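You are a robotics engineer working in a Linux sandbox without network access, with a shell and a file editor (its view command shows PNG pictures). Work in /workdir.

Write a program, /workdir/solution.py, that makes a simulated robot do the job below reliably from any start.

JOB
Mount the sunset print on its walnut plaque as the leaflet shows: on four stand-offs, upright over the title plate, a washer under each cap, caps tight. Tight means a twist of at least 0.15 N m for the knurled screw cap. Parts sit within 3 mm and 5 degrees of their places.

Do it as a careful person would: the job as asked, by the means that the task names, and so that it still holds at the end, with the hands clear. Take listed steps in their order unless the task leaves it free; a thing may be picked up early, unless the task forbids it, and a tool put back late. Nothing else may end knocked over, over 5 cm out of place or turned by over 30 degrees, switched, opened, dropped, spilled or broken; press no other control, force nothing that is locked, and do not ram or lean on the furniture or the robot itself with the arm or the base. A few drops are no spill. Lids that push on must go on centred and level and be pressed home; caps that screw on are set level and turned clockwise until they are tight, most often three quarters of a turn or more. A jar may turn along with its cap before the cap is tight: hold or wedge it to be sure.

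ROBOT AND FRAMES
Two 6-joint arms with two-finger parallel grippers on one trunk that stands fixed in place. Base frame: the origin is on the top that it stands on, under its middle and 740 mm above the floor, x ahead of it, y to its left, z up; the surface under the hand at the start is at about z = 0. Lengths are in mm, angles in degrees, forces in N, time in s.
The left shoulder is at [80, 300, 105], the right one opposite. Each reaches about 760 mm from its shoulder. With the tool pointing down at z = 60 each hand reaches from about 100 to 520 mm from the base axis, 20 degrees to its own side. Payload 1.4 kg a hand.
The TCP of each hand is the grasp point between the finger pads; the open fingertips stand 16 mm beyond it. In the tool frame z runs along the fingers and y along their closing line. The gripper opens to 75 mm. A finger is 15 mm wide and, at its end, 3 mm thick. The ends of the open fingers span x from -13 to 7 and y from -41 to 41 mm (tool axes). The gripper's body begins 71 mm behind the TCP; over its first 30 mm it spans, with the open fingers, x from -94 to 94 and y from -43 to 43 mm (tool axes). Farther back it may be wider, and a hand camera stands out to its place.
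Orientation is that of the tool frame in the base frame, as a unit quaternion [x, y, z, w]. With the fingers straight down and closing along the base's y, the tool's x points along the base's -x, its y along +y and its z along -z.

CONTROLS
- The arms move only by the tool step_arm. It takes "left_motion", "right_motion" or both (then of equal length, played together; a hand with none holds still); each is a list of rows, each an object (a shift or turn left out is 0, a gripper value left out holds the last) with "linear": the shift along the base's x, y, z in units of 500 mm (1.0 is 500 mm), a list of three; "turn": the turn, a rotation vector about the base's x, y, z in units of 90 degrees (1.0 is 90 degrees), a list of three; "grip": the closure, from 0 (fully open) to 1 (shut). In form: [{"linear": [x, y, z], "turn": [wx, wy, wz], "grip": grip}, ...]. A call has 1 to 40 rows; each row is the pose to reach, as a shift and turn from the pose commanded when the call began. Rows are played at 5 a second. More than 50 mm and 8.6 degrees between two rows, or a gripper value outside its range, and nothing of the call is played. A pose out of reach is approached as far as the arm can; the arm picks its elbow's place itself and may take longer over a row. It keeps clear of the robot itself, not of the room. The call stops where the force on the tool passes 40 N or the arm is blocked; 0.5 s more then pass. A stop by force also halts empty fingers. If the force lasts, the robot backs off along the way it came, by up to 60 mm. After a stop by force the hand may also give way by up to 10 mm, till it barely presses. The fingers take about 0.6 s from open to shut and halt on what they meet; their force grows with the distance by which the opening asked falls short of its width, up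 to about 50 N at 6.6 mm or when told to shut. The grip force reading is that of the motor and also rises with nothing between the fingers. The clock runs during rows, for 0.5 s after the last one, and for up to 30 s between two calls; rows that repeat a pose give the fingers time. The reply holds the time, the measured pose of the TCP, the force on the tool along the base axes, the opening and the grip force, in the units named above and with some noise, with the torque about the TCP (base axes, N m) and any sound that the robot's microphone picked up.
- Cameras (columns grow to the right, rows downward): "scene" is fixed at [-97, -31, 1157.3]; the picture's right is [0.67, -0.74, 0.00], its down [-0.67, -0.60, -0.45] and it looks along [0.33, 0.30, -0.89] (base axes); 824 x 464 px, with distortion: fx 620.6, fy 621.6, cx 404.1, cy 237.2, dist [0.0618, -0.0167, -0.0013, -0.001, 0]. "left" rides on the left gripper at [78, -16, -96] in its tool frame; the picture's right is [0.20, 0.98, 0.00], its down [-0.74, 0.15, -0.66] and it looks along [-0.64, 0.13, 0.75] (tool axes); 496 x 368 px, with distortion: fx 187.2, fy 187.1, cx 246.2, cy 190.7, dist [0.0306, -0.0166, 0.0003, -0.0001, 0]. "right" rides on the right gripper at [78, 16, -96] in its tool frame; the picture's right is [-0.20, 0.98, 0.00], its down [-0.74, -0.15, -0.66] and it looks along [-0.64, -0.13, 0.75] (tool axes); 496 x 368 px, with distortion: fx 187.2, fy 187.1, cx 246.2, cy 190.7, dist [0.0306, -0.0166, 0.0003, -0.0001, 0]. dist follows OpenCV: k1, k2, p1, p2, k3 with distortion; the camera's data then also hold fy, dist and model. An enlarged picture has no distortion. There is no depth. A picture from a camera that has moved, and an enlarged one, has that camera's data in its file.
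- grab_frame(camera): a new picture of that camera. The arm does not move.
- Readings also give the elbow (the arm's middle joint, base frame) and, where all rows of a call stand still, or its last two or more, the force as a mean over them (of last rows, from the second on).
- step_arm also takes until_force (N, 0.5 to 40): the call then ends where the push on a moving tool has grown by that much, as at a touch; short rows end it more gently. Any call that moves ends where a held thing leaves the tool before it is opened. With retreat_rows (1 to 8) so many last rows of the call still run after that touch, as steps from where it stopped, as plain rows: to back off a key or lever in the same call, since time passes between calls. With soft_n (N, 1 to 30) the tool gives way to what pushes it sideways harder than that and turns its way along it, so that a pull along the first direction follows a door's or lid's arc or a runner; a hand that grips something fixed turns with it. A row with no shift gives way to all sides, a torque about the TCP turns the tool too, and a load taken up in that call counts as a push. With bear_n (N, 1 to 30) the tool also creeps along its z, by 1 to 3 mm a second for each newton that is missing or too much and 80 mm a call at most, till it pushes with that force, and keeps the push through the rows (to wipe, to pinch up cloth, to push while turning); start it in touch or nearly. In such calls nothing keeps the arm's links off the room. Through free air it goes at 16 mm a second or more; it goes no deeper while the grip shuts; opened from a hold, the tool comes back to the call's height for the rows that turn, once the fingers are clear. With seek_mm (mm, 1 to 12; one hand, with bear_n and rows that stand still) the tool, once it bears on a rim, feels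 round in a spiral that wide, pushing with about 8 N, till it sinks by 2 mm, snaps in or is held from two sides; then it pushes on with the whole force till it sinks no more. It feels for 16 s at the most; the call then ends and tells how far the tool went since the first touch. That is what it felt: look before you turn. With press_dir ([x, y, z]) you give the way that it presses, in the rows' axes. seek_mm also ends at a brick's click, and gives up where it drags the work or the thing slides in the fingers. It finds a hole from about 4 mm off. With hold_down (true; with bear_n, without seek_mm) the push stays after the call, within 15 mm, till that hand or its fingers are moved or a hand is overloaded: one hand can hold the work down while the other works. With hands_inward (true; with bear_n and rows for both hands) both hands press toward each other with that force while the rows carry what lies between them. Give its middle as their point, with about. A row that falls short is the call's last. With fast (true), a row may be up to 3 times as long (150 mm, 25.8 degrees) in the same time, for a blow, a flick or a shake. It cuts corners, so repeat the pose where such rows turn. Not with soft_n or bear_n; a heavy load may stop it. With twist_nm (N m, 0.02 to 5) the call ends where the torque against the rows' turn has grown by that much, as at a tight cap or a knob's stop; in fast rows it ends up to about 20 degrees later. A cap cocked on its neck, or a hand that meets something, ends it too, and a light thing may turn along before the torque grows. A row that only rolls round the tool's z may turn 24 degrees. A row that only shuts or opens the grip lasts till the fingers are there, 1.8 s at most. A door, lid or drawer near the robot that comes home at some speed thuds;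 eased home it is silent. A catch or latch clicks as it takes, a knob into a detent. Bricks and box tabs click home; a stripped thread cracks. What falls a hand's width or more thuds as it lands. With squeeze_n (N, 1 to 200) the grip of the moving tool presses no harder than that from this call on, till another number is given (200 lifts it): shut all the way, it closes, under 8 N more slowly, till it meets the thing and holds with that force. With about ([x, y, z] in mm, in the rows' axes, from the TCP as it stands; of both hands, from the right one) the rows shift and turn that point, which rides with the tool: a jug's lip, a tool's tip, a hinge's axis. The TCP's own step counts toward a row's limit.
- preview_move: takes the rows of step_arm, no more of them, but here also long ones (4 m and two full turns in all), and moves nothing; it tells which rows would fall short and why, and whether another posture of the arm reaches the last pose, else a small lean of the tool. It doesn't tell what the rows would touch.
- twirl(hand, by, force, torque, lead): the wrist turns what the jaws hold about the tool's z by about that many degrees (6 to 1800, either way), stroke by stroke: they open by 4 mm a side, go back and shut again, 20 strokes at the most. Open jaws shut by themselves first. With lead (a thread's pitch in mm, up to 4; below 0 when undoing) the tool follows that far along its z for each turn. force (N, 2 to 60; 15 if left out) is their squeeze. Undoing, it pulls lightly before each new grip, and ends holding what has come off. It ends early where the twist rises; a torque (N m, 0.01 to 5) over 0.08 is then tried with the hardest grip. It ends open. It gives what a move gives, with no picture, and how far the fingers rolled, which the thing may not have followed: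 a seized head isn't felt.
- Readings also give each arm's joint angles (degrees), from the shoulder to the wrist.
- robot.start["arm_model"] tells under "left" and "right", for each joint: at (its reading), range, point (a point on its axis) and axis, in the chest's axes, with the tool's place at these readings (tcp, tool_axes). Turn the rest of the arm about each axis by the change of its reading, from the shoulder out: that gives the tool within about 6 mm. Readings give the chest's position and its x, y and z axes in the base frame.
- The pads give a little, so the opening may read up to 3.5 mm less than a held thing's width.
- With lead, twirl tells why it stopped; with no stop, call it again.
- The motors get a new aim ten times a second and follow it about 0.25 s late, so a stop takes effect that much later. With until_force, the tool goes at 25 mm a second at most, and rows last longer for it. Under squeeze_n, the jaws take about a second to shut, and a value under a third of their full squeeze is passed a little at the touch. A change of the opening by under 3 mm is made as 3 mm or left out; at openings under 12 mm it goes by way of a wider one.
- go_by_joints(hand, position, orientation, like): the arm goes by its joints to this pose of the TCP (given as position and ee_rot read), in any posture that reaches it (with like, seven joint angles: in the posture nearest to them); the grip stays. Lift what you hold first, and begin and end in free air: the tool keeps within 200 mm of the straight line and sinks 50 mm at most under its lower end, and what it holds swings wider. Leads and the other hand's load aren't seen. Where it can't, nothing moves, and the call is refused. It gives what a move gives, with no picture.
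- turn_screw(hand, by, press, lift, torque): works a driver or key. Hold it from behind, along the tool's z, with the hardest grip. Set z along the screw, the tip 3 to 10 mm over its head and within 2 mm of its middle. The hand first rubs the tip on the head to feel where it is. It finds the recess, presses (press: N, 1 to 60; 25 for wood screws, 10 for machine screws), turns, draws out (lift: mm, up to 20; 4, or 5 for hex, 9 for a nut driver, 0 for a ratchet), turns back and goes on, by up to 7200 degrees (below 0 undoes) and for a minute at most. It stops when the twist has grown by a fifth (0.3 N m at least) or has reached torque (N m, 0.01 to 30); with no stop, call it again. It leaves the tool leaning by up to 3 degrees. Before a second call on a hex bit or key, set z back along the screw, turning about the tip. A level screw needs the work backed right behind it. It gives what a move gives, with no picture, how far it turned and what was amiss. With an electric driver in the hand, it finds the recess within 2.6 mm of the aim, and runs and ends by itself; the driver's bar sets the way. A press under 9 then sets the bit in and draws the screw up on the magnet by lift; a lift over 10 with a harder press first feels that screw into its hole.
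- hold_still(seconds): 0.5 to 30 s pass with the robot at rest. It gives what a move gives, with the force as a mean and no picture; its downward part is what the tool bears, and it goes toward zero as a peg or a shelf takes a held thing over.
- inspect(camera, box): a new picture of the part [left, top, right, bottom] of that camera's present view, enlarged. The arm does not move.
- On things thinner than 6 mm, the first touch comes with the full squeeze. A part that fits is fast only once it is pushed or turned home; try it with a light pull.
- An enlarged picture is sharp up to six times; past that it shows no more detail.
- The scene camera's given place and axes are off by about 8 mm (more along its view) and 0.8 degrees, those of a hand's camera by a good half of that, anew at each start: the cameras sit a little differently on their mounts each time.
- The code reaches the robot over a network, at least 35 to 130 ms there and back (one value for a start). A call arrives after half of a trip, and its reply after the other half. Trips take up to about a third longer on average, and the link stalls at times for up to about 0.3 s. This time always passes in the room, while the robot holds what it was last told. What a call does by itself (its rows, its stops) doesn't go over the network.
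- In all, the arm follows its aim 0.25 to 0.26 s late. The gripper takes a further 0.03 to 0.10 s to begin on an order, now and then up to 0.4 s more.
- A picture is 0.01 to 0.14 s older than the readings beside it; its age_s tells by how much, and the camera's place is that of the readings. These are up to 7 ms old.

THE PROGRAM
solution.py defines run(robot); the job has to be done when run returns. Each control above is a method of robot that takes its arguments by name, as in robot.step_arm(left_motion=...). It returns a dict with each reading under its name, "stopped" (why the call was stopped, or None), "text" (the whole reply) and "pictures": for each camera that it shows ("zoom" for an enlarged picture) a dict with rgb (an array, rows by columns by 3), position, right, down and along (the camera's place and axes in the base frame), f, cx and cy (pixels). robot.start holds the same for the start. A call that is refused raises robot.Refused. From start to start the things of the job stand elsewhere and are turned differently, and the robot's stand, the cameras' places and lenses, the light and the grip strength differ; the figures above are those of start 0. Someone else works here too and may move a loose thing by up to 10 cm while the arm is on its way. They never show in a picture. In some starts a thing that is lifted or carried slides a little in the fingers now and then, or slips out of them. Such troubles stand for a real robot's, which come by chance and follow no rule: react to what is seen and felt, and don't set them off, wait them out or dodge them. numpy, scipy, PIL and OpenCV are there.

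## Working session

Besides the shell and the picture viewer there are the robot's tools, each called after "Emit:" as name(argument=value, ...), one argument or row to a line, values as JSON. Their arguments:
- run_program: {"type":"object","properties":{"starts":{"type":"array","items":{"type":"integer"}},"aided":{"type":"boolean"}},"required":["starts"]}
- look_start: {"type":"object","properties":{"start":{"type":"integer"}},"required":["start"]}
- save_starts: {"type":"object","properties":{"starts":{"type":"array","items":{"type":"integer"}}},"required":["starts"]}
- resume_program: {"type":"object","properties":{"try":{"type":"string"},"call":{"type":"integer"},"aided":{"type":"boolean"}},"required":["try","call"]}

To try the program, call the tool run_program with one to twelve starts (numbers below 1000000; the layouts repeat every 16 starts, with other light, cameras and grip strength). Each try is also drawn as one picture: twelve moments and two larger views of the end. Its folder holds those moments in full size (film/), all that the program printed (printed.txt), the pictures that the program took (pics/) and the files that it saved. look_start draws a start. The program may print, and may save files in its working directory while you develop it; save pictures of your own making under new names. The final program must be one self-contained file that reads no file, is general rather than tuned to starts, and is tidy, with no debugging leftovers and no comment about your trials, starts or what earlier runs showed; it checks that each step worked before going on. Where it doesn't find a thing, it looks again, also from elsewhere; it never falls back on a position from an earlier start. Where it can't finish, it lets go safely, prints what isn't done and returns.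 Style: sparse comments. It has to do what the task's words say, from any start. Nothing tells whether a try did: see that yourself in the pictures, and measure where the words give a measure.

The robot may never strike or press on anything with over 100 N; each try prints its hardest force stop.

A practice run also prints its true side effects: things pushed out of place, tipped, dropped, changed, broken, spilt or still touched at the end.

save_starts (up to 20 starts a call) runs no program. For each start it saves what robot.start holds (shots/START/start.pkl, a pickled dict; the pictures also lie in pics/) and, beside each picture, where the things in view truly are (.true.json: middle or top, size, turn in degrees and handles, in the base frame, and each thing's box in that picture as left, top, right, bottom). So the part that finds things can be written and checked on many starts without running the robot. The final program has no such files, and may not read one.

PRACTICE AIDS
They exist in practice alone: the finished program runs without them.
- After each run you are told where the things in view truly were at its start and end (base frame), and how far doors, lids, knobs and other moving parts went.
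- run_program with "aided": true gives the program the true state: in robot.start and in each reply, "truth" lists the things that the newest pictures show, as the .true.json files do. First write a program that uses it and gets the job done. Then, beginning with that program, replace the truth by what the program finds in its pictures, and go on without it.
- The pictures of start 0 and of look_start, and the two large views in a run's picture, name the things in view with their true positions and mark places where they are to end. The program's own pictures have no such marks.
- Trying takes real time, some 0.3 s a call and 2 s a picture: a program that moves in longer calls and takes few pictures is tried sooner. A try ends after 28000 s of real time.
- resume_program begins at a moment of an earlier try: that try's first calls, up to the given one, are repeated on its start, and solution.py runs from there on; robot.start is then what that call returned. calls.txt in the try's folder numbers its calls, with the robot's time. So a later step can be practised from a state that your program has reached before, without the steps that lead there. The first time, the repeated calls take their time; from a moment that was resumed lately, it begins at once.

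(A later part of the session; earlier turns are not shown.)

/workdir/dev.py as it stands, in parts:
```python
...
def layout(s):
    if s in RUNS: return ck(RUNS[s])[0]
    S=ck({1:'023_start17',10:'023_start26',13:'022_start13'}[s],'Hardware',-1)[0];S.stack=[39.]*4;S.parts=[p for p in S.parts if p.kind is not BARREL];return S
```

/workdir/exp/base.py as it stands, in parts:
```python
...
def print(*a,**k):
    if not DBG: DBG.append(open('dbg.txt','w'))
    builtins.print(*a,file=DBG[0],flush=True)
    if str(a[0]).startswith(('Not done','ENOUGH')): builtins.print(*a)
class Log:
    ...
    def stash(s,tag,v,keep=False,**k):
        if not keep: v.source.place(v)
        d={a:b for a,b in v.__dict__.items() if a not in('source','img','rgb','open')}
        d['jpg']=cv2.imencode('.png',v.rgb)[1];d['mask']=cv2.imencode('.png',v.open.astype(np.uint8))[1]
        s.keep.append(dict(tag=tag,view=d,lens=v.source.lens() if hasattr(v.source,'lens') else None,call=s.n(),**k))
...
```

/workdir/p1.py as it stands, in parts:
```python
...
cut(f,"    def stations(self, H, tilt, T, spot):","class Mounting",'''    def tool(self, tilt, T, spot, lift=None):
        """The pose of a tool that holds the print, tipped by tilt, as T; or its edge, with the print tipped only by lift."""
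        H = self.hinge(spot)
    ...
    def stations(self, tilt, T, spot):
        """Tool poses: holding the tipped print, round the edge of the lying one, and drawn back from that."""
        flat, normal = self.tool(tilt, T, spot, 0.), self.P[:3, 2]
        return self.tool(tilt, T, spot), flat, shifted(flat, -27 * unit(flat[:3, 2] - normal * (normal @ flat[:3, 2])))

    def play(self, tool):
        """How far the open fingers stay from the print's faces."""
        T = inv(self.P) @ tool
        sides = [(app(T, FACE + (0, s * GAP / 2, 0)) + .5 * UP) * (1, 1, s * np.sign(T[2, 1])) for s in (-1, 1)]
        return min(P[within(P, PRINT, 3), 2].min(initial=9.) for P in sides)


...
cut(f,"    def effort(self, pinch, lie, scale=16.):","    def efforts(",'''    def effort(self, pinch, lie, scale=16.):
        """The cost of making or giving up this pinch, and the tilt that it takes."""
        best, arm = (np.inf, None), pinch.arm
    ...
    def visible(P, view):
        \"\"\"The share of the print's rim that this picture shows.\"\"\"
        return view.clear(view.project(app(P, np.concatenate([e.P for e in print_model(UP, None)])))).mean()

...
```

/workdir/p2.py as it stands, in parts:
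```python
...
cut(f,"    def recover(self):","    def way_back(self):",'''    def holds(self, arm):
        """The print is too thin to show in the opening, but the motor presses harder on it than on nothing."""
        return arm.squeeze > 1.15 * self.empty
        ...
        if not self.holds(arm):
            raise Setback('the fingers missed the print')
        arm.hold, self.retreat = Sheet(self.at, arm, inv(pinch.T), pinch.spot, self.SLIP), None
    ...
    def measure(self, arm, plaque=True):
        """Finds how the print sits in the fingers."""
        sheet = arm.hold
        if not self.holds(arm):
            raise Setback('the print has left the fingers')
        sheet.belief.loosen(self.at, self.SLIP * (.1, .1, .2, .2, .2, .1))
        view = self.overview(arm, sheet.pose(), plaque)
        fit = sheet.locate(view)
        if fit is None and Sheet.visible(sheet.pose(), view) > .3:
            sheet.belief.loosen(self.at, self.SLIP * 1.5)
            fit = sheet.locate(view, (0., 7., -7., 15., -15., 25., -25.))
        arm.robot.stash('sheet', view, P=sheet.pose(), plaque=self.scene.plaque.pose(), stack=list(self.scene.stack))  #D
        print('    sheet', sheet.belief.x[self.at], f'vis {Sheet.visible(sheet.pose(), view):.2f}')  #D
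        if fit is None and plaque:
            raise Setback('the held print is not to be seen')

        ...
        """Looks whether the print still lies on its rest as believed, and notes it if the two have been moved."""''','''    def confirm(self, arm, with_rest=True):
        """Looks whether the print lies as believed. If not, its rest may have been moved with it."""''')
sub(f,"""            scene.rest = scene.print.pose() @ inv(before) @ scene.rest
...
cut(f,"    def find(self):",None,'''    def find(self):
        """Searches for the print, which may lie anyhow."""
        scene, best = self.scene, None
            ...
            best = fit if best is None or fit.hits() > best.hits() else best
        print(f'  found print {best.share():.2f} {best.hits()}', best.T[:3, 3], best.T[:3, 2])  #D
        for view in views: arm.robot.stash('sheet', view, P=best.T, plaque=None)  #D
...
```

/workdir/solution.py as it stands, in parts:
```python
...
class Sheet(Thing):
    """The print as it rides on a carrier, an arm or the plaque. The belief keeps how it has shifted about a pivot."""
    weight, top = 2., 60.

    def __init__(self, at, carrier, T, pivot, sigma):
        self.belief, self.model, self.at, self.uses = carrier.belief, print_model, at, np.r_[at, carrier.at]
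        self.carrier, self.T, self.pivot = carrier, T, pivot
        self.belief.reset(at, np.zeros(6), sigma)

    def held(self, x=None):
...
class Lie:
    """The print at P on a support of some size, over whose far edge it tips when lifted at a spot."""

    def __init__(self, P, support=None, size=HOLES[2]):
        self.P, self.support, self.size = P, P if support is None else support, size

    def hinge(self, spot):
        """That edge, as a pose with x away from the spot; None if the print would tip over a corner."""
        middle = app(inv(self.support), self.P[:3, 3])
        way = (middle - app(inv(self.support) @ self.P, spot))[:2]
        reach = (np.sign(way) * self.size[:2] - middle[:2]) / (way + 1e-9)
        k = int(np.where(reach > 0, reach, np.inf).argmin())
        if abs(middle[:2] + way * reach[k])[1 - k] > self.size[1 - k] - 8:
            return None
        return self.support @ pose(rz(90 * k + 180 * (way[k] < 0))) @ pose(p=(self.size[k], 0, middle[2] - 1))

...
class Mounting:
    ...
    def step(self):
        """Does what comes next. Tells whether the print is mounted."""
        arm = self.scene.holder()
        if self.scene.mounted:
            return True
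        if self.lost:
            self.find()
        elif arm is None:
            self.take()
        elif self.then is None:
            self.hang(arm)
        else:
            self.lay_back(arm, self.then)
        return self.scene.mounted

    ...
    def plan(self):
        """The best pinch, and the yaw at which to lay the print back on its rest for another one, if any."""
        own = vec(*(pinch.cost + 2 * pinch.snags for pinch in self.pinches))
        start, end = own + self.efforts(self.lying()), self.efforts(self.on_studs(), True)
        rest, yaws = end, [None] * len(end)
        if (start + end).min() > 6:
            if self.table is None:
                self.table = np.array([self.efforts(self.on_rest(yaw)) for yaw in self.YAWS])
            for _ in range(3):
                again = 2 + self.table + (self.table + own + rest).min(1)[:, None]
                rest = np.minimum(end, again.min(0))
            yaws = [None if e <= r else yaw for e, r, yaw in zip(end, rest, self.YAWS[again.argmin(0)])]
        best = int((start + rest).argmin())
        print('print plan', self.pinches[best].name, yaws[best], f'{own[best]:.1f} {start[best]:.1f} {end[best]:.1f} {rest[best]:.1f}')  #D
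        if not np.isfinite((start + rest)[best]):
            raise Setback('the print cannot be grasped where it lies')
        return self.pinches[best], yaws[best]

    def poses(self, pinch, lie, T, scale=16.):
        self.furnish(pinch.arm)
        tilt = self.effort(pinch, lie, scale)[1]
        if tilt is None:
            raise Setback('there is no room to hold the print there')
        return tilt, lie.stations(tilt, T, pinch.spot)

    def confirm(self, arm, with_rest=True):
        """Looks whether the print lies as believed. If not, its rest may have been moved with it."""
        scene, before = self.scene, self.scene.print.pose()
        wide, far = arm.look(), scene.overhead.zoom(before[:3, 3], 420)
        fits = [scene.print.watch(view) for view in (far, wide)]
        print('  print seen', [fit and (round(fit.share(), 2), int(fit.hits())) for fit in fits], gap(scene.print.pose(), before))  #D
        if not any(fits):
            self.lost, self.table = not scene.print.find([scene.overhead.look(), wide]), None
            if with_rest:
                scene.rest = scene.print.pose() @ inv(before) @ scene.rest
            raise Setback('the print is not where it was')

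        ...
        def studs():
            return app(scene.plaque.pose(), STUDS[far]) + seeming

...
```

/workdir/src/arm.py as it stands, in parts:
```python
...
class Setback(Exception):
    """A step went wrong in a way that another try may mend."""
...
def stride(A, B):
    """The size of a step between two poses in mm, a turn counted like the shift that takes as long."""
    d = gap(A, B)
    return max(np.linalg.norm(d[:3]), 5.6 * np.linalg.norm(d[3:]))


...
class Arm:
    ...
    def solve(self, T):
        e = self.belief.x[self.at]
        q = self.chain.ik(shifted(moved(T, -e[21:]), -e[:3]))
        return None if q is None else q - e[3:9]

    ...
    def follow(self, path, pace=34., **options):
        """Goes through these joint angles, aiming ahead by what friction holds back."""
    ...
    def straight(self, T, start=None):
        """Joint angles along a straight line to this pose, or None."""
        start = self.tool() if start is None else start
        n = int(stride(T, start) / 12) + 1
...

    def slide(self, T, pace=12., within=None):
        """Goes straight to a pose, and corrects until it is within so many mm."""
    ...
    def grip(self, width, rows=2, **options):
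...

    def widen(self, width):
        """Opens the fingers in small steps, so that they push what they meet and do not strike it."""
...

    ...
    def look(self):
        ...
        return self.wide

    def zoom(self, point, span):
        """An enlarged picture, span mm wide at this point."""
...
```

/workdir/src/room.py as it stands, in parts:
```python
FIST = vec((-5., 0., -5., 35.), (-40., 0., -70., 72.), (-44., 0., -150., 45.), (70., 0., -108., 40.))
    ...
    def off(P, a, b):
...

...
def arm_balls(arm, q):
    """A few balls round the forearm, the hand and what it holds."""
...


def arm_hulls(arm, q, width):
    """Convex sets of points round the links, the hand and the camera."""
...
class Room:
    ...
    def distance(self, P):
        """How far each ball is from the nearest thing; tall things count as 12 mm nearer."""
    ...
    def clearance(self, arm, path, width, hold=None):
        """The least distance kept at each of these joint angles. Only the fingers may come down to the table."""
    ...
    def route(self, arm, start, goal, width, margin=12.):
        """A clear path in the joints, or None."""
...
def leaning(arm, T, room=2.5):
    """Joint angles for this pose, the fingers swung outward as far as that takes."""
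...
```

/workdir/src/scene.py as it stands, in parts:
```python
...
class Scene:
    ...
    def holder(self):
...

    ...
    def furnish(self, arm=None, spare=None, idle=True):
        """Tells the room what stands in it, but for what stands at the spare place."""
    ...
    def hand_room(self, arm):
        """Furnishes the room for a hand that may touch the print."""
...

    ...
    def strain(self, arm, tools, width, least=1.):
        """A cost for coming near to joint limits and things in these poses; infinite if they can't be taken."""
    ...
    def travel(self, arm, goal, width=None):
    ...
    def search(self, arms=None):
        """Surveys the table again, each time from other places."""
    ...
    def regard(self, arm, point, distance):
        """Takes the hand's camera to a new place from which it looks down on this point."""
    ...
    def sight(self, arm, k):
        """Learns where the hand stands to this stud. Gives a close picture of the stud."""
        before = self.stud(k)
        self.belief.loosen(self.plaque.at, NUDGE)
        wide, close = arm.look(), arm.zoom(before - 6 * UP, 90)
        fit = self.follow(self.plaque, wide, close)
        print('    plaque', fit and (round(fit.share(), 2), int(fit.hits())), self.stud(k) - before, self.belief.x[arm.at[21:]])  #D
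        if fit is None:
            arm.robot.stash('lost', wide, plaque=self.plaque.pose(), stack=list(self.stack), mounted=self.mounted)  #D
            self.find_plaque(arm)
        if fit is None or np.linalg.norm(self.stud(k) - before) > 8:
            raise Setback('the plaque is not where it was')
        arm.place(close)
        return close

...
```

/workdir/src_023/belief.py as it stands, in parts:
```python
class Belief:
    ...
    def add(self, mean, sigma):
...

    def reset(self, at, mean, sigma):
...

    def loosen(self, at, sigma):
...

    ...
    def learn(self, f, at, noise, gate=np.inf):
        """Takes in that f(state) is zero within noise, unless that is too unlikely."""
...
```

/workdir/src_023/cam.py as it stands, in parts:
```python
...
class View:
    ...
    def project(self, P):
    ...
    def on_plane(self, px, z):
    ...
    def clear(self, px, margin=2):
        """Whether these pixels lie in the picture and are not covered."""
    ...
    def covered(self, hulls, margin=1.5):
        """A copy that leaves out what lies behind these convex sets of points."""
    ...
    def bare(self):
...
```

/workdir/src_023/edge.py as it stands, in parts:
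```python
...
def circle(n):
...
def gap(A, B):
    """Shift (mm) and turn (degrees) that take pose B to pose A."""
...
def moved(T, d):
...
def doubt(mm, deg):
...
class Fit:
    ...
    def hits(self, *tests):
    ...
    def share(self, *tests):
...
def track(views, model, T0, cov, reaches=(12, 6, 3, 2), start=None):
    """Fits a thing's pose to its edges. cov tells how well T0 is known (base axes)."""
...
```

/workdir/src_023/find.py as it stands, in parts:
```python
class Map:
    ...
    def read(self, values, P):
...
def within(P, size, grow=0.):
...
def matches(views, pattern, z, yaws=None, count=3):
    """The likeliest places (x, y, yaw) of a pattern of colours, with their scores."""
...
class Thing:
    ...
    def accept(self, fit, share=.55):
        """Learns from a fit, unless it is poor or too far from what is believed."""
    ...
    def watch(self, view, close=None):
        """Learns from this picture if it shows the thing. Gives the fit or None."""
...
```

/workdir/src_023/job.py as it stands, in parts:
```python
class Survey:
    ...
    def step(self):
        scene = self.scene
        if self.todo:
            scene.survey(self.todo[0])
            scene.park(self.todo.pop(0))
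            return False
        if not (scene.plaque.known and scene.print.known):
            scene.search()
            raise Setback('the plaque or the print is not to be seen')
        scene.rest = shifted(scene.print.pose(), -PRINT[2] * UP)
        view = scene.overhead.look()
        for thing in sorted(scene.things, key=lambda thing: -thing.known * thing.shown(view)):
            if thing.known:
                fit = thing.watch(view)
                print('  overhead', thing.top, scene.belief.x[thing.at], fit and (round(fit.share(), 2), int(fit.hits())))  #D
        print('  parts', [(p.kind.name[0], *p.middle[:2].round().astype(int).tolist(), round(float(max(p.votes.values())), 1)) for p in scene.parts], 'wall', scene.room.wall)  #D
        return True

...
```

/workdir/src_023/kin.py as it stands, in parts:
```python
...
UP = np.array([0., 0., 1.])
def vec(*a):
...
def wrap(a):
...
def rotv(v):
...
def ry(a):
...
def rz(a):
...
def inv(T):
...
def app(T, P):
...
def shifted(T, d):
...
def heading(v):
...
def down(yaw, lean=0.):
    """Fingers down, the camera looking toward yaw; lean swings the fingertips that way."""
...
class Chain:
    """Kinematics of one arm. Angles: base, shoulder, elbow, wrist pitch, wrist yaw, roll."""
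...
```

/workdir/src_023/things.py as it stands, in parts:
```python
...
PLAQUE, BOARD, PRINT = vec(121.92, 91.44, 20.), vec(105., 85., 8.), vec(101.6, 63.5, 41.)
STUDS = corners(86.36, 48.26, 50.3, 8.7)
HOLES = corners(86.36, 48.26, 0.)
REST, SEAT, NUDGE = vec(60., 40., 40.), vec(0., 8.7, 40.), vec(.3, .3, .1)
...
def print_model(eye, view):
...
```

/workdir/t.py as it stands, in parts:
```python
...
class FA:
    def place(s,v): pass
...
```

```bash
cd /workdir && cat > src/sheet.py <<'E'


DEPTH, GAP, TILTS, STEEP = 17., 22., (3., 6., 10., 14., 18., 24., 30.), 12.
SHEET = vec(*((x, y, z) for x in np.linspace(-1, 1, 7) * PRINT[0] for y in np.linspace(-1, 1, 5) * PRINT[1] for z in (-1, 0)))
FACE = vec(*((x, 0., z) for z in range(16, -30, -3) for x in np.linspace(.75 * (z - 25), 7, 6)))
PALM = vec(*((x, 0., -64.) for x in range(-96, 12, 8)), (55., 0., -90.), (85., 0., -80.))


class Pinch:
    """A way to hold the print by its faces. T is the tool's pose in the print's frame; away takes the fingers off it."""

    def __init__(self, arm, edge, offset, angle, flip):
        E, z, y = pose(rz(90 * edge)), rz(angle) @ vec(1, 0, 0), UP * flip
        tip = vec(DEPTH - PRINT[edge % 2], offset, -.5)
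        self.arm, self.T, self.spot = arm, E @ pose(np.c_[np.cross(y, z), y, z], tip - 16 * z), app(E, tip - 8 * z)
        self.away = next(-d * E[:3, 0] for d in range(27, 200, 3)
                         if not within(app(self.T, np.r_[FACE, PALM]) - d * E[:3, 0], PRINT, 9).any())
        self.fits = np.linalg.norm(self.away) < 40 and not within(app(self.T, PALM), PRINT, 8).any()
        self.cost, self.snags = (angle / 50) ** 2 + (offset / 70) ** 2 + .7 * (flip != arm.chain.sign), 0
        self.name = arm.side[0], edge, offset, angle, int(flip * arm.chain.sign)  #D


class Sheet(Thing):
    """The print as it rides on a carrier, an arm or the plaque. The belief keeps how it has shifted about a pivot."""
    weight, top = 2., 60.

    def __init__(self, at, carrier, T, pivot, sigma):
        self.belief, self.model, self.at, self.uses = carrier.belief, print_model, at, np.r_[at, carrier.at]
        self.carrier, self.T, self.pivot = carrier, T, pivot
        self.belief.reset(at, np.zeros(6), sigma)

    def held(self, x=None):
        return self.T @ moved(pose(p=self.pivot), (self.belief.x if x is None else x)[self.at]) @ pose(p=-self.pivot)

    def pose(self, x=None):
        return self.carrier.pose(x) @ self.held(x)

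    def points(self):
        return app(self.held(), SHEET)

    @staticmethod
    def visible(P, view):
        """The share of the print's rim that this picture shows."""
        return view.clear(view.project(app(P, np.concatenate([e.P for e in print_model(UP, None)])))).mean()

    def locate(self, view, guesses=()):
        """Learns from this picture, also trying these poses of the print. Tells whether it was found."""
        fit = max((self.measure(view, None, P) for P in (None, *guesses)), key=lambda fit: fit.hits() * fit.share())
        print(f'      sheet {fit.share():.2f} {fit.hits()}', gap(fit.T, self.pose()))  #D
        return self.accept(fit)


class Lie:
    """The print at P on a support of some size, over whose far edge it tips when lifted at a spot."""

    def __init__(self, P, support=None, size=HOLES[2]):
        self.P, self.support, self.size = P, P if support is None else support, size

    def hinge(self, spot):
        """That edge, as a pose with x away from the spot; None if the print would tip over a corner."""
        middle = app(inv(self.support), self.P[:3, 3])
        way = (middle - app(inv(self.support) @ self.P, spot))[:2]
        reach = (np.sign(way) * self.size[:2] - middle[:2]) / (way + 1e-9)
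        k = int(np.where(reach > 0, reach, np.inf).argmin())
        if abs(middle[:2] + way * reach[k])[1 - k] > self.size[1 - k] - 8:
            return None
        return self.support @ pose(rz(90 * k + 180 * (way[k] < 0))) @ pose(p=(self.size[k], 0, middle[2] - 1))

    def tool(self, pinch, tilt, lift=90., T=None):
        """The pose of a tool that holds the print, tipped by tilt, as T; or its edge, with the print tipped only by lift."""
        H = self.hinge(pinch.spot)
        held, now = (H @ pose(ry(a)) @ inv(H) @ self.P for a in (tilt, min(lift, tilt)))
        return shifted(held @ (pinch.T if T is None else T), app(now, pinch.spot) - app(held, pinch.spot))

    def stations(self, pinch, tilt, T=None):
        """Tool poses: holding the tipped print, round the edge of the lying one, and drawn back from that."""
        flat = self.tool(pinch, tilt, 0., T)
        return self.tool(pinch, tilt, T=T), flat, shifted(flat, self.P[:3, :3] @ pinch.away)

    def play(self, tool):
        """How far the open fingers stay from the print's faces."""
        T = inv(self.P) @ tool
        sides = [(app(T, FACE + (0, s * GAP / 2, 0)) + .5 * UP) * (1, 1, s * np.sign(T[2, 1])) for s in (-1, 1)]
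        return min(P[within(P, PRINT, 3), 2].min(initial=9.) for P in sides)


class Push:
    """A way to shove the print on the tips of the studs: the back of a finger meets its rim as the gripper opens."""
    NARROW, BACK, SPREAD = 14., vec(-2., 2.8, 10.), np.linalg.norm(HOLES[0])

    def __init__(self, edge, place):
        self.way = rz(90 * edge)[:, 0]
        self.spot = rz(90 * edge) @ vec(-PRINT[edge % 2], place * PRINT[1 - edge % 2], -.5)
        twist = np.linalg.pinv(np.c_[np.eye(2), np.cross(UP, self.spot)[:2] / self.SPREAD]) @ self.way[:2]
        self.shifts = twist[:2] + twist[2] * np.cross(UP, HOLES)[:, :2] / self.SPREAD
        self.name = edge, round(float(place), 2)  #D

    def reach(self, misses):
        """How far to push so that the holes miss their studs least, and by how much that lessens the misses."""
        d = max(0., -(misses * self.shifts).sum() / (self.shifts ** 2).sum())
        return d, (np.linalg.norm(misses) - np.linalg.norm(misses + d * self.shifts)) / 2

    def tool(self, P, hand, lean):
        """The pose from which to push; hand tells which finger does it."""
        R = down(heading(P[:3, :3] @ self.way) - 90 * hand, lean)
        return pose(R, app(P, self.spot) - R @ ((self.BACK + (0., self.NARROW / 2 + 5., 0.)) * (1, hand, 1)))

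    def opening(self, P, tool):
        """The opening at which the finger meets the rim."""
        return 2 * (abs(app(inv(tool) @ P, self.spot)[1]) - self.BACK[1])


class Mounting:
    """Brings the print from its rest onto the studs, if need be from hand to hand."""
    SLIP, WIDE, TIPS = vec(6., 6., .5, 1.5, 1.5, 3.), 38., STUDS[0, 2] + 1.

    def __init__(self, scene):
        self.scene, self.at = scene, scene.belief.add(np.zeros(6), np.ones(6))
        self.pinch, self.retreat, self.perched, self.lost, self.searches, self.empty = None, None, None, False, 0, {}
        self.pinches = [pinch for arm in scene.arms for edge in range(4)
                        for offset in ((-55, -28, 0, 28, 55) if edge % 2 else (-20, 0, 20)) for angle in range(-60, 61, 15)
                        for flip in (1, -1) if (pinch := Pinch(arm, edge, offset, angle, flip)).fits]
        self.pushes = [Push(edge, place) for edge in range(4) for place in np.linspace(-.84, .84, 7)]
        fists = np.array([app(pinch.T, FIST[:, :3]) for pinch in self.pinches])
        sides, bearings = np.array([(pinch.arm.chain.sign, heading(pinch.T[:3, 2])) for pinch in self.pinches]).T
        apart = np.array([(np.linalg.norm(fists[:, :, None] - fist, axis=-1) - FIST[:, 3:] - FIST[:, 3]).min((1, 2)) for fist in fists])
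        skew = np.abs(wrap((bearings - bearings[:, None]) * sides - 100))
        cost = 1.5 + (np.maximum(skew - 25, 0) / 30) ** 2 + (np.maximum(35 - apart, 0) / 20) ** 2
        self.passing = np.where((sides != sides[:, None]) & (apart > 10) & (skew < 66), cost, np.inf)

    def step(self):
        """Does what comes next. Tells whether the print is mounted."""
        arm = self.scene.holder()
        if self.scene.mounted:
            return True
        if self.lost:
            self.find()
        elif self.perched:
            self.nudge()
        elif arm is None:
            self.take()
        else:
            meeting = self.next_meeting()
            self.hand_over(*meeting) if meeting else self.lay(arm)
        return False

    def holds(self, arm):
        """The print is too thin to show in the opening, but the motor presses harder on it than on nothing."""
        return arm.squeeze > 1.15 * self.empty[arm]

    def recover(self):
        if self.retreat:
            self.withdraw()
            self.lost = self.scene.holder() is None
        arm = self.scene.holder()
        if arm and not self.holds(arm):
            arm.hold, self.lost = None, True
        elif arm:
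            self.pinch.snags += 1
        self.scene.recover()

    def give_up(self):
        """Lays the print where that is easiest."""
        if arm := self.scene.holder():
            rest = self.scene.rest
            lies = [self.on_studs()] + [Lie(pose(rz(yaw), rest[:3, 3] + PRINT[2] * UP), rest, REST) for yaw in range(0, 360, 15)]
            self.scene.hand_room(arm)
            lie = min(lies, key=lambda lie: self.effort(self.pinch, lie)[0])
            self.lower(arm, lie, self.carry(arm, lie))

    def on_studs(self):
        return Lie(self.scene.plaque.pose() @ pose(p=vec(*SEAT[:2], self.TIPS - 2.)))

    def lying(self):
        scene = self.scene
        return Lie(scene.print.pose(), scene.rest, REST) if scene.stray is None else Lie(scene.stray)

    def effort(self, pinch, lie):
        """The cost of making or giving up this pinch, and the tilt that it takes."""
        best, arm = (np.inf, None), pinch.arm
        if lie.hinge(pinch.spot) is None or np.linalg.norm(app(lie.P @ pinch.T, Chain.HAND) - arm.chain.base) > 620:
            return best
        for tilt in TILTS:
            if (cost := (tilt / 14) ** 2) < best[0]:
                held, flat, back = lie.stations(pinch, tilt)
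                tools = flat, back, held, moved(flat, gap(back, flat) / 2), shifted(held, 25 * UP), shifted(back, 25 * UP)
                if (cost := cost + self.scene.strain(arm, tools, GAP, 2.5)) < best[0]:
                    cost += (max(0., 6 - lie.play(flat)) / 1.5) ** 2 + (max(0., abs(arm.solve(held)[4]) - 60) / 20) ** 2
                    best = min(best, (cost, tilt), key=lambda b: b[0])
        return best

    def efforts(self, lie):
        out = []
        for arm in self.scene.arms:
            self.scene.hand_room(arm)
            out += [self.effort(pinch, lie)[0] for pinch in self.pinches if pinch.arm is arm]
        return np.array(out)

    def tilt(self, pinch, lie):
        self.scene.hand_room(pinch.arm)
        tilt = self.effort(pinch, lie)[1]
        if tilt is None:
            raise Setback('there is no room to hold the print there')
        return tilt

    def prospects(self):
        """For each pinch, the cost of laying the print on the studs from it, and of making it and all that must follow."""
        own, snags = np.array([(pinch.cost, pinch.snags) for pinch in self.pinches]).T
        end = 1.5 * self.efforts(self.on_studs()) + 2 * snags
        whole = own + 2 * snags + end
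        for _ in range(3):
            whole = own + 2 * snags + np.minimum(end, (self.passing + whole).min(1))
        return end, whole

    def first_pinch(self):
        costs = self.efforts(self.lying()) + self.prospects()[1]
        print('print plan', self.pinches[costs.argmin()].name, f'{costs.min():.1f}')  #D
        if not np.isfinite(costs.min()):
            raise Setback('the print cannot be grasped where it lies')
        return self.pinches[costs.argmin()]

    def next_meeting(self):
        """The other hand's pinch and the print's pose for a hand-over; None if the print is better laid down as it is held."""
        (end, whole), now = self.prospects(), self.pinches.index(self.pinch)
        onward, best = self.passing[now] + whole, (end[now], None)
        for k in np.argsort(onward)[:40]:
            if onward[k] < best[0]:
                cost, P = self.meeting(self.pinches[k])
                best = min(best, (onward[k] + max(0., cost - 1.5), (self.pinches[k], P)), key=lambda b: b[0])
        print('  onward', f'{end[now]:.1f} {onward.min():.1f} {best[0]:.1f}', best[1] and (best[1][0].name, best[1][1][:3, 3], round(heading(best[1][1][:3, 0]))))  #D
        return best[1]

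    def meeting(self, taking):
        """The best place to hold the print level for this pinch of the other hand, with its cost."""
        scene, pair, places, best = self.scene, (self.pinch, taking), [], (np.inf, None)
        grips, between = (inv(self.pinch.arm.hold.held()), taking.T), heading(self.pinch.T[:3, 2] + taking.T[:3, 2])
        for x, y, z, yaw in itertools.product(range(220, 461, 60), range(-180, 181, 60), (130, 210), range(-45, 46, 15)):
            P = pose(rz(yaw - between), (x, y, z))
            qs = [pinch.arm.solve(P @ T) for pinch, T in zip(pair, grips)]
            room = [pinch.arm.chain.room(q) for pinch, q in zip(pair, qs)]
            if min(room) > 6:
                places.append((sum((max(0., abs(q[4]) - 45) / 25) ** 2 + (max(0., 18 - r) / 12) ** 2 for q, r in zip(qs, room))
                               + abs(y) / 400 + z / 800, P, qs))
        for cost, P, qs in sorted(places, key=lambda place: place[0]):
            for pinch, T, other, q in zip(pair, grips, pair[::-1], qs[::-1]):
                if cost < best[0]:
                    scene.hand_room(pinch.arm)
                    cost += np.inf if scene.room.distance(np.pad(app(P, SHEET), ((0, 0), (0, 1)))).min() < 20 else 0.
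                    scene.room.balls = arm_balls(other.arm, q)
                    cost += scene.strain(pinch.arm, [P @ shifted(T, n * pinch.away) for n in (0, 1, 2)], self.WIDE, 6.)
            best = min(best, (cost, P), key=lambda b: b[0])
        return best

    def confirm(self, arm):
        """Looks whether the print lies as believed. If not, its rest may have been moved with it."""
        scene, before = self.scene, self.scene.print.pose()
        wide, far = arm.look(), scene.overhead.zoom(before[:3, 3], 420)
        fits = [scene.print.watch(view) for view in (far, wide)]
        print('  print seen', [fit and (round(fit.share(), 2), int(fit.hits())) for fit in fits], gap(scene.print.pose(), before))  #D
        if not any(fits):
            self.lost = not scene.print.find([scene.overhead.look(), wide])
            scene.rest = scene.print.pose() @ inv(before) @ scene.rest
            raise Setback('the print is not where it was')

    def ready(self, arm, T, width):
        """Goes to this pose, and feels there what it is to hold nothing."""
        self.scene.travel(arm, leaning(arm, T), width)
        arm.grip(0., 7, squeeze_n=200)
        self.empty[arm] = arm.squeeze
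        arm.grip(width, 3)

    def shut(self, pinch):
        arm = pinch.arm
        arm.grip(0., 7)
        print(f'  shut {arm.width:.1f} {arm.squeeze:.0f}/{self.empty[arm]:.0f}', arm.aim - arm.q, arm.force)  #D
        if not self.holds(arm):
            raise Setback('the fingers missed the print')
        arm.hold, self.pinch, self.retreat = Sheet(self.at, arm, inv(pinch.T), pinch.spot, self.SLIP), pinch, None
        pinch.snags -= 1

    def take(self):
        scene, pinch = self.scene, self.first_pinch()
        arm, tilt = pinch.arm, self.tilt(pinch, self.lying())
        pinch.snags += .5
        scene.park(scene.other(arm))
        self.ready(arm, shifted(self.lying().stations(pinch, tilt)[2], 45 * UP), GAP)
        if scene.stray is None:
            self.confirm(arm)
        held, flat, back = self.lying().stations(pinch, tilt)
        lifted = [self.lying().tool(pinch, tilt, lift) for lift in np.arange(STEEP, 31., 6.)]
        pinch.snags += .5
        arm.slide(back, within=2.)
        self.retreat = arm, GAP, flat, back
        arm.slide(flat, within=2.)
        arm.slide(lifted[0], within=3.)
        self.shut(pinch)
        scene.stray, scene.things = None, [thing for thing in scene.things if thing is not scene.print]
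        arm.follow([q for a, b in zip(lifted, lifted[1:] + [shifted(held, 30 * UP)]) for q in arm.straight(b, a) or [None]], 12.)
        self.measure(arm)

    def measure(self, arm):
        """Finds with the fixed camera how the print sits in the fingers."""
        sheet = arm.hold
        if not self.holds(arm):
            raise Setback('the print has left the fingers')
        sheet.belief.loosen(self.at, self.SLIP * (.1, .1, .2, .2, .2, .1))
        view = self.scene.overhead.zoom(sheet.pose()[:3, 3], 420)
        if not sheet.locate(view) and Sheet.visible(sheet.pose(), view) > .3:
            sheet.belief.loosen(self.at, self.SLIP * 1.5)
            sheet.locate(view, [sheet.pose() @ pose(rz(turn), sheet.pivot) @ pose(p=-sheet.pivot) for turn in (7, -7, 15, -15, 25, -25)])
        arm.robot.stash('sheet', view, P=sheet.pose(), plaque=self.scene.plaque.pose(), stack=list(self.scene.stack))  #D
        print('    sheet', sheet.belief.x[self.at], f'vis {Sheet.visible(sheet.pose(), view):.2f}')  #D
        return view

    def hand_over(self, taking, P):
        scene, giving = self.scene, self.pinch
        giver, taker = giving.arm, taking.arm
        taking.snags += 1
        scene.park(taker)
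        scene.travel(giver, giver.solve(P @ inv(giver.hold.held())))
        self.measure(giver)
        flat, back = (giver.hold.pose() @ shifted(taking.T, n * taking.away) for n in (0, 2))
        self.ready(taker, back, self.WIDE)
        self.retreat = taker, self.WIDE, flat, back
        taker.slide(flat, within=2.)
        away = giver.hold.pose()[:3, :3] @ giving.away
        self.shut(taking)
        self.retreat = giver, self.WIDE, giver.tool(), shifted(giver.tool(), 2 * away)
        self.withdraw()
        scene.park(giver)
        self.measure(taker)

    def withdraw(self):
        """Opens the fingers that are round the print's edge and takes them away."""
        (arm, width, flat, back), self.retreat = self.retreat, None
        arm.hold = None
        arm.grip(width, 3)
        arm.slide(flat, 5., within=2.5)
        arm.slide(back, 8.)
        arm.follow([leaning(arm, shifted(back, 45 * UP))], 20.)

    def carry(self, arm, lie):
        """Takes the print over the place where it is to lie. Gives its tilt."""
        tilt = self.tilt(self.pinch, lie)
        T = lie.tool(self.pinch, tilt, T=inv(arm.hold.held()))
        self.scene.travel(arm, next((q for h in (35, 25, 15) if arm.chain.room(q := arm.solve(shifted(T, h * UP))) > 1), None))
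        return tilt

    def lower(self, arm, lie, tilt):
        """Lays the print down. The fingers stay shut while it is so steep that it would slide."""
        T = inv(arm.hold.held())
        held, flat, back = lie.stations(self.pinch, tilt, T)
        arm.slide(shifted(held, 9 * UP), within=1.5)
        for lift in np.arange(max(tilt, STEEP), STEEP - 1, -6.):
            arm.slide(lie.tool(self.pinch, tilt, lift, T), 6.)
        self.retreat, self.scene.stray = (arm, GAP, flat, back), lie.P
        self.withdraw()

    def lay(self, arm):
        """Lays the print on the tips of the studs, its holes as near to them as can be."""
        scene, before = self.scene, self.scene.plaque.pose()
        scene.park(scene.other(arm))
        tilt = self.carry(arm, self.on_studs())
        for view in (self.measure(arm), arm.look()):
            scene.belief.loosen(scene.plaque.at, NUDGE)
            scene.follow(scene.plaque, view.covered([app(arm.hold.pose(), SHEET * (1.04, 1.06, 1.))]))
        print('  lay tilt', tilt, gap(scene.plaque.pose(), before))  #D
        if stride(scene.plaque.pose(), before) > 15:
            raise Setback('the plaque is not where it was')
        self.lost = True
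        self.lower(arm, self.on_studs(), tilt)
        self.perch(arm, pose(p=vec(*SEAT[:2], self.TIPS)))

    def perch(self, arm, T):
        """Takes a first look at the print on the studs."""
        self.perched, self.lost = Sheet(self.at, self.scene.plaque, T, np.zeros(3), np.ones(6)), False
        self.scene.regard(arm, self.perched.pose()[:3, 3], 240.)
        self.inspect(arm, 6.)

    def inspect(self, arm, shift=.3):
        """Finds how the print lies, which may have shifted so far. Tells whether it still rests on the tips of studs."""
        scene, sheet, view = self.scene, self.perched, arm.look()
        scene.belief.loosen(scene.plaque.at, NUDGE)
        scene.belief.loosen(self.at, (shift + .5, shift + .5, 6., 4., 3., shift / 2 + .3))
        fit = scene.follow(scene.plaque, view.covered([app(sheet.pose(), SHEET * (1 + (3 + shift) / PRINT * (1, 1, 0)))]))
        level = pose(rz(heading(sheet.pose()[:3, 0])), (*sheet.pose()[:2, 3], 0.))
        lies = [(np.eye(3), self.TIPS), (np.eye(3), SEAT[2])] + [(R(s * a), 45.7) for R, a in ((rx, 6.5), (ry, 3.7)) for s in (-1, 1)]
        if not sheet.locate(view, [level @ pose(R, z * UP) for R, z in lies]):
            arm.robot.stash('seated', view, P=sheet.pose(), plaque=scene.plaque.pose(), stack=list(self.scene.stack))  #D
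            self.perched, self.lost = None, True
            raise Setback('the print is not where it was')
        print('  holes', fit and (round(fit.share(), 2), int(fit.hits())), (app(sheet.held(), HOLES) - STUDS).round(1).tolist())  #D
        scene.belief.learn(lambda x: app(sheet.held(x), HOLES)[:, 2] - self.TIPS, self.at, .3 ** 2 * np.eye(4), 25.)
        arm.robot.stash('seated', view, P=sheet.pose(), plaque=scene.plaque.pose(), stack=list(self.scene.stack))  #D
        scene.stray, off = sheet.pose(), app(sheet.held(), HOLES) - STUDS
        if off[:, 2].max() < -6 and np.abs(off[:, :2]).max() < 4:
            scene.mounted, scene.stack, scene.stray, self.perched = True, [SEAT[2]] * 4, None, None
        elif not within(app(inv(sheet.held()), STUDS), PRINT, 1.).all():
            self.perched = None
        return self.perched is not None

    def misses(self):
        return (app(self.perched.held(), HOLES) - STUDS)[:, :2]

    def best_push(self):
        """The push that does most for its cost: push, arm, finger and lean."""
        scene, P, best = self.scene, self.perched.pose(), (np.inf,)
        gains = {push: push.reach(self.misses()) for push in self.pushes}
        most = max(gain for _, gain in gains.values())
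        for arm in scene.arms:
            scene.hand_room(arm)
            for (push, (d, gain)), hand, lean in itertools.product(gains.items(), (1, -1), (0., 12., -12., 24., -24.)):
                T = push.tool(P, hand, lean)
                cost = 5 * (1 - gain / most) + (lean / 24) ** 2 + .7 * (arm in scene.parked) - T[:3, 0] @ (T[:3, 3] - P[:3, 3]) / 110
                if gain > 0 and cost < best[0]:
                    cost += scene.strain(arm, [T, shifted(T, 25 * UP)], Push.NARROW + 10 + 2 * d)
                    best = min(best, (cost, push, arm, hand, lean), key=lambda b: b[0])
        if best[0] == np.inf:
            self.perched = None
            raise Setback('the print cannot be pushed into place')
        return best[1:]

    def nudge(self):
        """Shoves the print a little toward where its holes meet the studs."""
        scene, sheet = self.scene, self.perched
        push, arm, hand, lean = self.best_push()
        print('push', push.name, arm.side, hand, lean, np.round(push.reach(self.misses()), 1))  #D
        scene.park(scene.other(arm))
        scene.travel(arm, arm.solve(shifted(push.tool(sheet.pose(), hand, lean), 25 * UP)), Push.NARROW)
        if self.inspect(arm):
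            arm.slide(push.tool(sheet.pose(), hand, lean), within=1.5)
        short, perched = 0., self.perched and self.inspect(arm)
        for n in range(3):
            d = perched and push.reach(self.misses())[0]
            if not perched or n and d < .7:
                break
            width = push.opening(sheet.pose(), arm.tool()) + 2 * (max(d, .8) + short)
            arm.widen(width)
            arm.grip(Push.NARROW, 2)
            perched = self.inspect(arm, d / 2 + .5)
            short = np.clip((width - push.opening(sheet.pose(), arm.tool())) / 2, -2., 2.)
            print(f'  pushed {d:.1f} at {width:.1f} short {short:.1f}', arm.aim - arm.q)  #D
        arm.slide(shifted(arm.tool(), 25 * UP))

    def find(self):
        """Searches for the print, which may lie anyhow."""
        scene, best = self.scene, None
        scene.things = [thing for thing in scene.things if thing is not scene.print]
        for arm in scene.arms:
            scene.park(arm)
        views = [scene.overhead.look()]
        if self.searches:
            views += scene.search()
        self.searches += 1
        (x, y, yaw), _ = matches(views, print_pattern, 40., count=1)[0]
        arm = min(scene.arms, key=lambda a: math.dist(a.chain.base[:2], (x, y)))
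        scene.regard(arm, vec(x, y, 40.), 260.)
        views = [arm.look()]
        (x, y, yaw), _ = matches(views, print_pattern, 40., count=1)[0]
        scene.regard(arm, vec(x, y, 40.), 230.)
        views.append(arm.look())
        for view, thing in itertools.product(views, scene.things):
            scene.follow(thing, view)
        for view in views:
            arm.place(view)
        for z, lean in itertools.product((41., 22., 55.), (vec(0, 0, 0), *(15 * circle(4)))):
            T = pose(rz(yaw) @ rotv(lean), views[0].on_plane(views[0].project(vec(x, y, 40.)), z))
            fit = track(views, print_model, T, doubt((15., 15., 15.), 10.), (24, 14, 8, 4, 2))
            best = fit if best is None or fit.hits() > best.hits() else best
        print(f'  found print {best.share():.2f} {best.hits()}', best.T[:3, 3], best.T[:3, 2])  #D
        for view in views: arm.robot.stash('sheet', view, P=best.T, plaque=None)  #D
        if best.share() < .55 or best.hits() < 100:
            raise Setback('the print is not to be seen')
        self.lost, self.searches, scene.stray, P = False, 0, best.T, best.T
        if np.abs(app(inv(scene.plaque.pose()) @ P, HOLES) - STUDS).max() < 18:
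            self.perch(arm, inv(scene.plaque.pose()) @ P)
        elif P[2, 2] > .998 and abs(P[2, 3] - PRINT[2]) < 4 and not within(app(inv(scene.plaque.pose()), P[:3, 3]), PLAQUE):
            scene.stray = None
            scene.belief.reset(scene.print.at, (*P[:2, 3], heading(P[:3, 0])), (2., 2., 1.))
            scene.things.append(scene.print)
            if not within(app(inv(scene.rest), P[:3, 3]), REST):
                scene.rest = pose(scene.rest[:3, :3], (*P[:2, 3], 0.))
E
cat > t1.py <<'E'
exec(open('dev.py').read())
import builtins
def sim(s):
    S=layout(s);S.stray=None
    for a in S.arms: a.q=a.aim=vec(-75.*a.chain.sign,-10.,98.,80.,0.,-60.*a.chain.sign);a.hold=None;a.width=22.
    t=time.time();M=Mounting(S);print('==',s,len(M.pinches),end=' ')
    def go(arm,q,tag):
        S.furnish(arm);p=None if q is None else S.room.route(arm,arm.q,q,arm.width)
        if p is None: print('   NO PATH',tag,q is not None and S.room.clearance(arm,[q],arm.width,arm.hold))
        if q is not None: arm.q=q
    def park(a): go(a,vec(-75.*a.chain.sign,-10.,98.,80.,0.,-60.*a.chain.sign),'park')
    p=M.first_pinch();arm=p.arm;tilt=M.tilt(p,M.lying());held,flat,back=M.lying().stations(p,tilt)
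    go(arm,leaning(arm,shifted(back,45*UP)),'take');arm.q=arm.solve(shifted(held,30*UP));print('   take tilt',tilt,arm.q)
    S.things.remove(S.print)
    for _ in range(4):
        arm.hold=Sheet(M.at,arm,inv(p.T),p.spot,M.SLIP);M.pinch=p;arm.width=1.
        m=M.next_meeting()
        if not m:break
        q,P=m;go(arm,arm.solve(P@p.T),'meet');b=q.arm;b.width=38.;go(b,leaning(b,P@shifted(q.T,2*q.away)),'ready');b.q=b.solve(P@q.T)
        v=S.overhead.given.bare();S.overhead.place(v)
        print('   q5',arm.q[4].round(),b.q[4].round(),'vis',round(Sheet.visible(P,v.covered(arm_hulls(arm,arm.q,1.))),2))
        arm.hold=None;arm.width=38.;b.hold=Sheet(M.at,b,inv(q.T),q.spot,M.SLIP);arm.q=leaning(arm,shifted(P@shifted(p.T,2*p.away),45*UP));park(arm);arm,p=b,q
    lie=M.on_studs();tilt=M.tilt(p,lie);T=lie.tool(p,tilt);go(arm,arm.solve(shifted(T,35*UP)),'lay')
    v=S.overhead.given.bare();S.overhead.place(v)
    print('   lay tilt',tilt,arm.q,'vis',round(Sheet.visible(arm.hold.pose(),v.covered(arm_hulls(arm,arm.q,1.))),2),f'{time.time()-t:.0f}s')
    arm.hold=None;P=S.plaque.pose()@pose(p=vec(0,8.7,51.3));o=''
    for pu in M.pushes:
        c=np.inf
        for a in S.arms:
            S.hand_room(a)
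            for h,l in itertools.product((1,-1),(0,12,-12,24,-24)):
                T=pu.tool(P,h,l);c=min(c,S.strain(a,[T,shifted(T,25*UP)],34.)+(l/24)**2)
        o+=('-' if c==np.inf else str(min(9,int(c))))+' '*(pu.name[1]>.8)
    print('   pushes',o)
for s in (eval(sys.argv[1]) if len(sys.argv)>1 else range(16)): sim(s)
E
python3 t1.py 'range(0,8)' > /tmp/a & python3 t1.py 'range(8,16)' > /tmp/b; wait; cat /tmp/a /tmp/b
```

```text
== 0 456 print plan ('l', 1, 28, 0, 1) 3.1
   take tilt 14.0 [ 78.26  39.94  92.62  -0.82 -67.43 -48.98]
  onward 1.8 3.4 1.8 None
   lay tilt 10.0 [ 81.8  -12.23 158.42  -1.38 -76.57 -34.52] vis 0.94 3s
   pushes 0000000 0000000 0000000 0000000 
== 1 456 print plan ('l', 1, 0, 0, 1) 5.5
   take tilt 18.0 [ 75.95  59.28  47.29  70.12 -71.46  -2.13]
  onward inf 3.1 inf None
== 8 456 print plan ('l', 1, -28, 15, 1) 6.4
   take tilt 24.0 [ 90.69  33.56  85.14  47.94 -66.7   -1.24]
  onward inf 2.4 inf NoneTraceback (most recent call last):
  File "/workdir/t1.py", line 35, in <module>
    for s in (eval(sys.argv[1]) if len(sys.argv)>1 else range(16)): sim(s)
                                                                    ~~~^^^
  File "/workdir/t1.py", line 23, in sim
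    lie=M.on_studs();tilt=M.tilt(p,lie);T=lie.tool(p,tilt);go(arm,arm.solve(shifted(T,35*UP)),'lay')
                          ~~~~~~^^^^^^^
  File "/workdir/src/sheet.py", line 203, in tilt
    raise Setback('there is no room to hold the print there')
Setback: there is no room to hold the print there
Traceback (most recent call last):
  File "/workdir/t1.py", line 35, in <module>
    for s in (eval(sys.argv[1]) if len(sys.argv)>1 else range(16)): sim(s)
                                                                    ~~~^^^
  File "/workdir/t1.py", line 23, in sim
    lie=M.on_studs();tilt=M.tilt(p,lie);T=lie.tool(p,tilt);go(arm,arm.solve(shifted(T,35*UP)),'lay')
                          ~~~~~~^^^^^^^
  File "/workdir/src/sheet.py", line 203, in tilt
    raise Setback('there is no room to hold the print there')
Setback: there is no room to hold the print there
```

```bash
cd /workdir && cat > t.py <<'E'
exec(open('dev.py').read())
S=layout(1);S.stray=None;M=Mounting(S)
print(S.left.chain.lo,S.left.chain.hi,S.right.chain.lo,S.right.chain.hi)
p=next(p for p in M.pinches if p.name==('l',1,0,0,1));arm=p.arm;arm.hold=Sheet(M.at,arm,inv(p.T),p.spot,M.SLIP);M.pinch=p;S.things.remove(S.print)
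end,whole=M.prospects();on=M.passing[M.pinches.index(p)]+whole
for k in np.argsort(on)[:3]:
    q=M.pinches[k];print(q.name,on[k]);between=heading(p.T[:3,2]+q.T[:3,2]);L=[]
    for x, y, z, yaw in itertools.product(range(220, 461, 60), range(-180, 181, 60), (130, 210), range(-45, 46, 15)):
        P = pose(rz(yaw - between), (x, y, z));qs=[a.arm.solve(P@a.T) for a in (p,q)];L.append((min(a.arm.chain.room(b) for a,b in zip((p,q),qs)),x,y,z,yaw,qs,P))
    L.sort(key=lambda l:-l[0])
    for l in L[:3]:
        P,qs=l[6],l[5];print(*l[:6]);S.hand_room(arm);print('  sheet',S.room.distance(np.pad(app(P, SHEET), ((0, 0), (0, 1)))).min())
        for a,b,qa,qb in((p,q,*qs),(q,p,*qs[::-1])):
            S.hand_room(a.arm);c0=S.room.clearance(a.arm,[qa],38.);S.room.balls=arm_balls(b.arm,qb);print('  ',c0,S.room.clearance(a.arm,[qa],38.))
E
python3 t.py
```

```text
[-173.  -88.    2.  -88.  -88. -118.] [148. 118. 175.  88.  88. 118.] [-148.  -88.    2.  -88.  -88. -118.] [173. 118. 175.  88.  88. 118.]
('r', 2, 20, 0, 1) 3.0857780542516218
28.40981313129913 460 60 210 -15 [array([ -3.6 ,   6.54, 135.97, -53.54, -55.87, -89.59]), array([ 48.34,  -3.  , 145.2 , -51.33, -18.9 ,  89.39])]
  sheet 177.0
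   [58.64] [58.64]
   [124.63] [-3.48]
28.28746051490586 460 -60 210 15 [array([-43.43,   2.89, 139.95, -53.76,  13.96, -89.49]), array([ -0.26,  -0.04, 142.35, -51.43,  59.71,  89.39])]
  sheet 177.0
   [98.91] [59.43]
   [53.13] [-3.48]
28.18491086696875 460 180 210 0 [array([ 15.34,  -3.07, 145.96, -53.89, -59.82, -89.59]), array([ 49.96,  13.9 , 126.2 , -49.23,  -5.51,  89.39])]
  sheet 89.06771615674538
   [53.] [53.]
   [102.21] [-3.48]
('r', 2, 0, -15, 1) 3.1070495734964747
28.5047111844393 460 -60 210 15 [array([-49.1 ,   3.89, 138.85, -53.64,  27.13, -89.5 ]), array([ -1.51,   0.89, 141.41, -51.43,  53.46,  89.39])]
  sheet 177.0
   [98.62] [56.84]
   [61.94] [-3.38]
28.448684457585273 460 60 210 -15 [array([ -6.26,   0.97, 142.02, -53.97, -45.71, -89.55]), array([ 47.2 ,  -4.23, 146.33, -51.22, -25.25,  89.39])]
  sheet 177.0
   [72.11] [56.75]
   [120.66] [-3.38]
28.41073090230124 460 120 210 -15 [array([  5.51,   0.88, 142.12, -54.02, -57.48, -89.59]), array([ 54.54,   5.8 , 136.12, -51.05, -32.59,  89.39])]
  sheet 177.0
   [56.36] [56.36]
   [112.1] [-3.38]
('r', 2, -20, -15, 1) 3.1886724739565175
28.5047111844393 460 -60 210 15 [array([-49.1 ,   3.89, 138.85, -53.64,  27.13, -89.5 ]), array([ -2.81,   4.81, 137.23, -51.17,  54.76,  89.39])]
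  sheet 177.0
   [98.62] [68.04]
   [60.15] [-2.84]
28.41073090230124 460 120 210 -15 [array([  5.51,   0.88, 142.12, -54.02, -57.48, -89.59]), array([ 51.05,   4.72, 137.32, -51.18, -29.1 ,  89.39])]
  sheet 177.0
   [56.36] [56.36]
   [110.17] [-2.84]
28.341293086831854 460 -180 210 0 [array([-51.8 ,  19.72, 118.79, -49.43,  14.83, -89.48]), array([-22.44,  -4.6 , 146.66, -51.18,  59.39,  89.39])]
  sheet 147.6263982778972
   [95.54] [68.02]
   [53.6] [-2.84]
```

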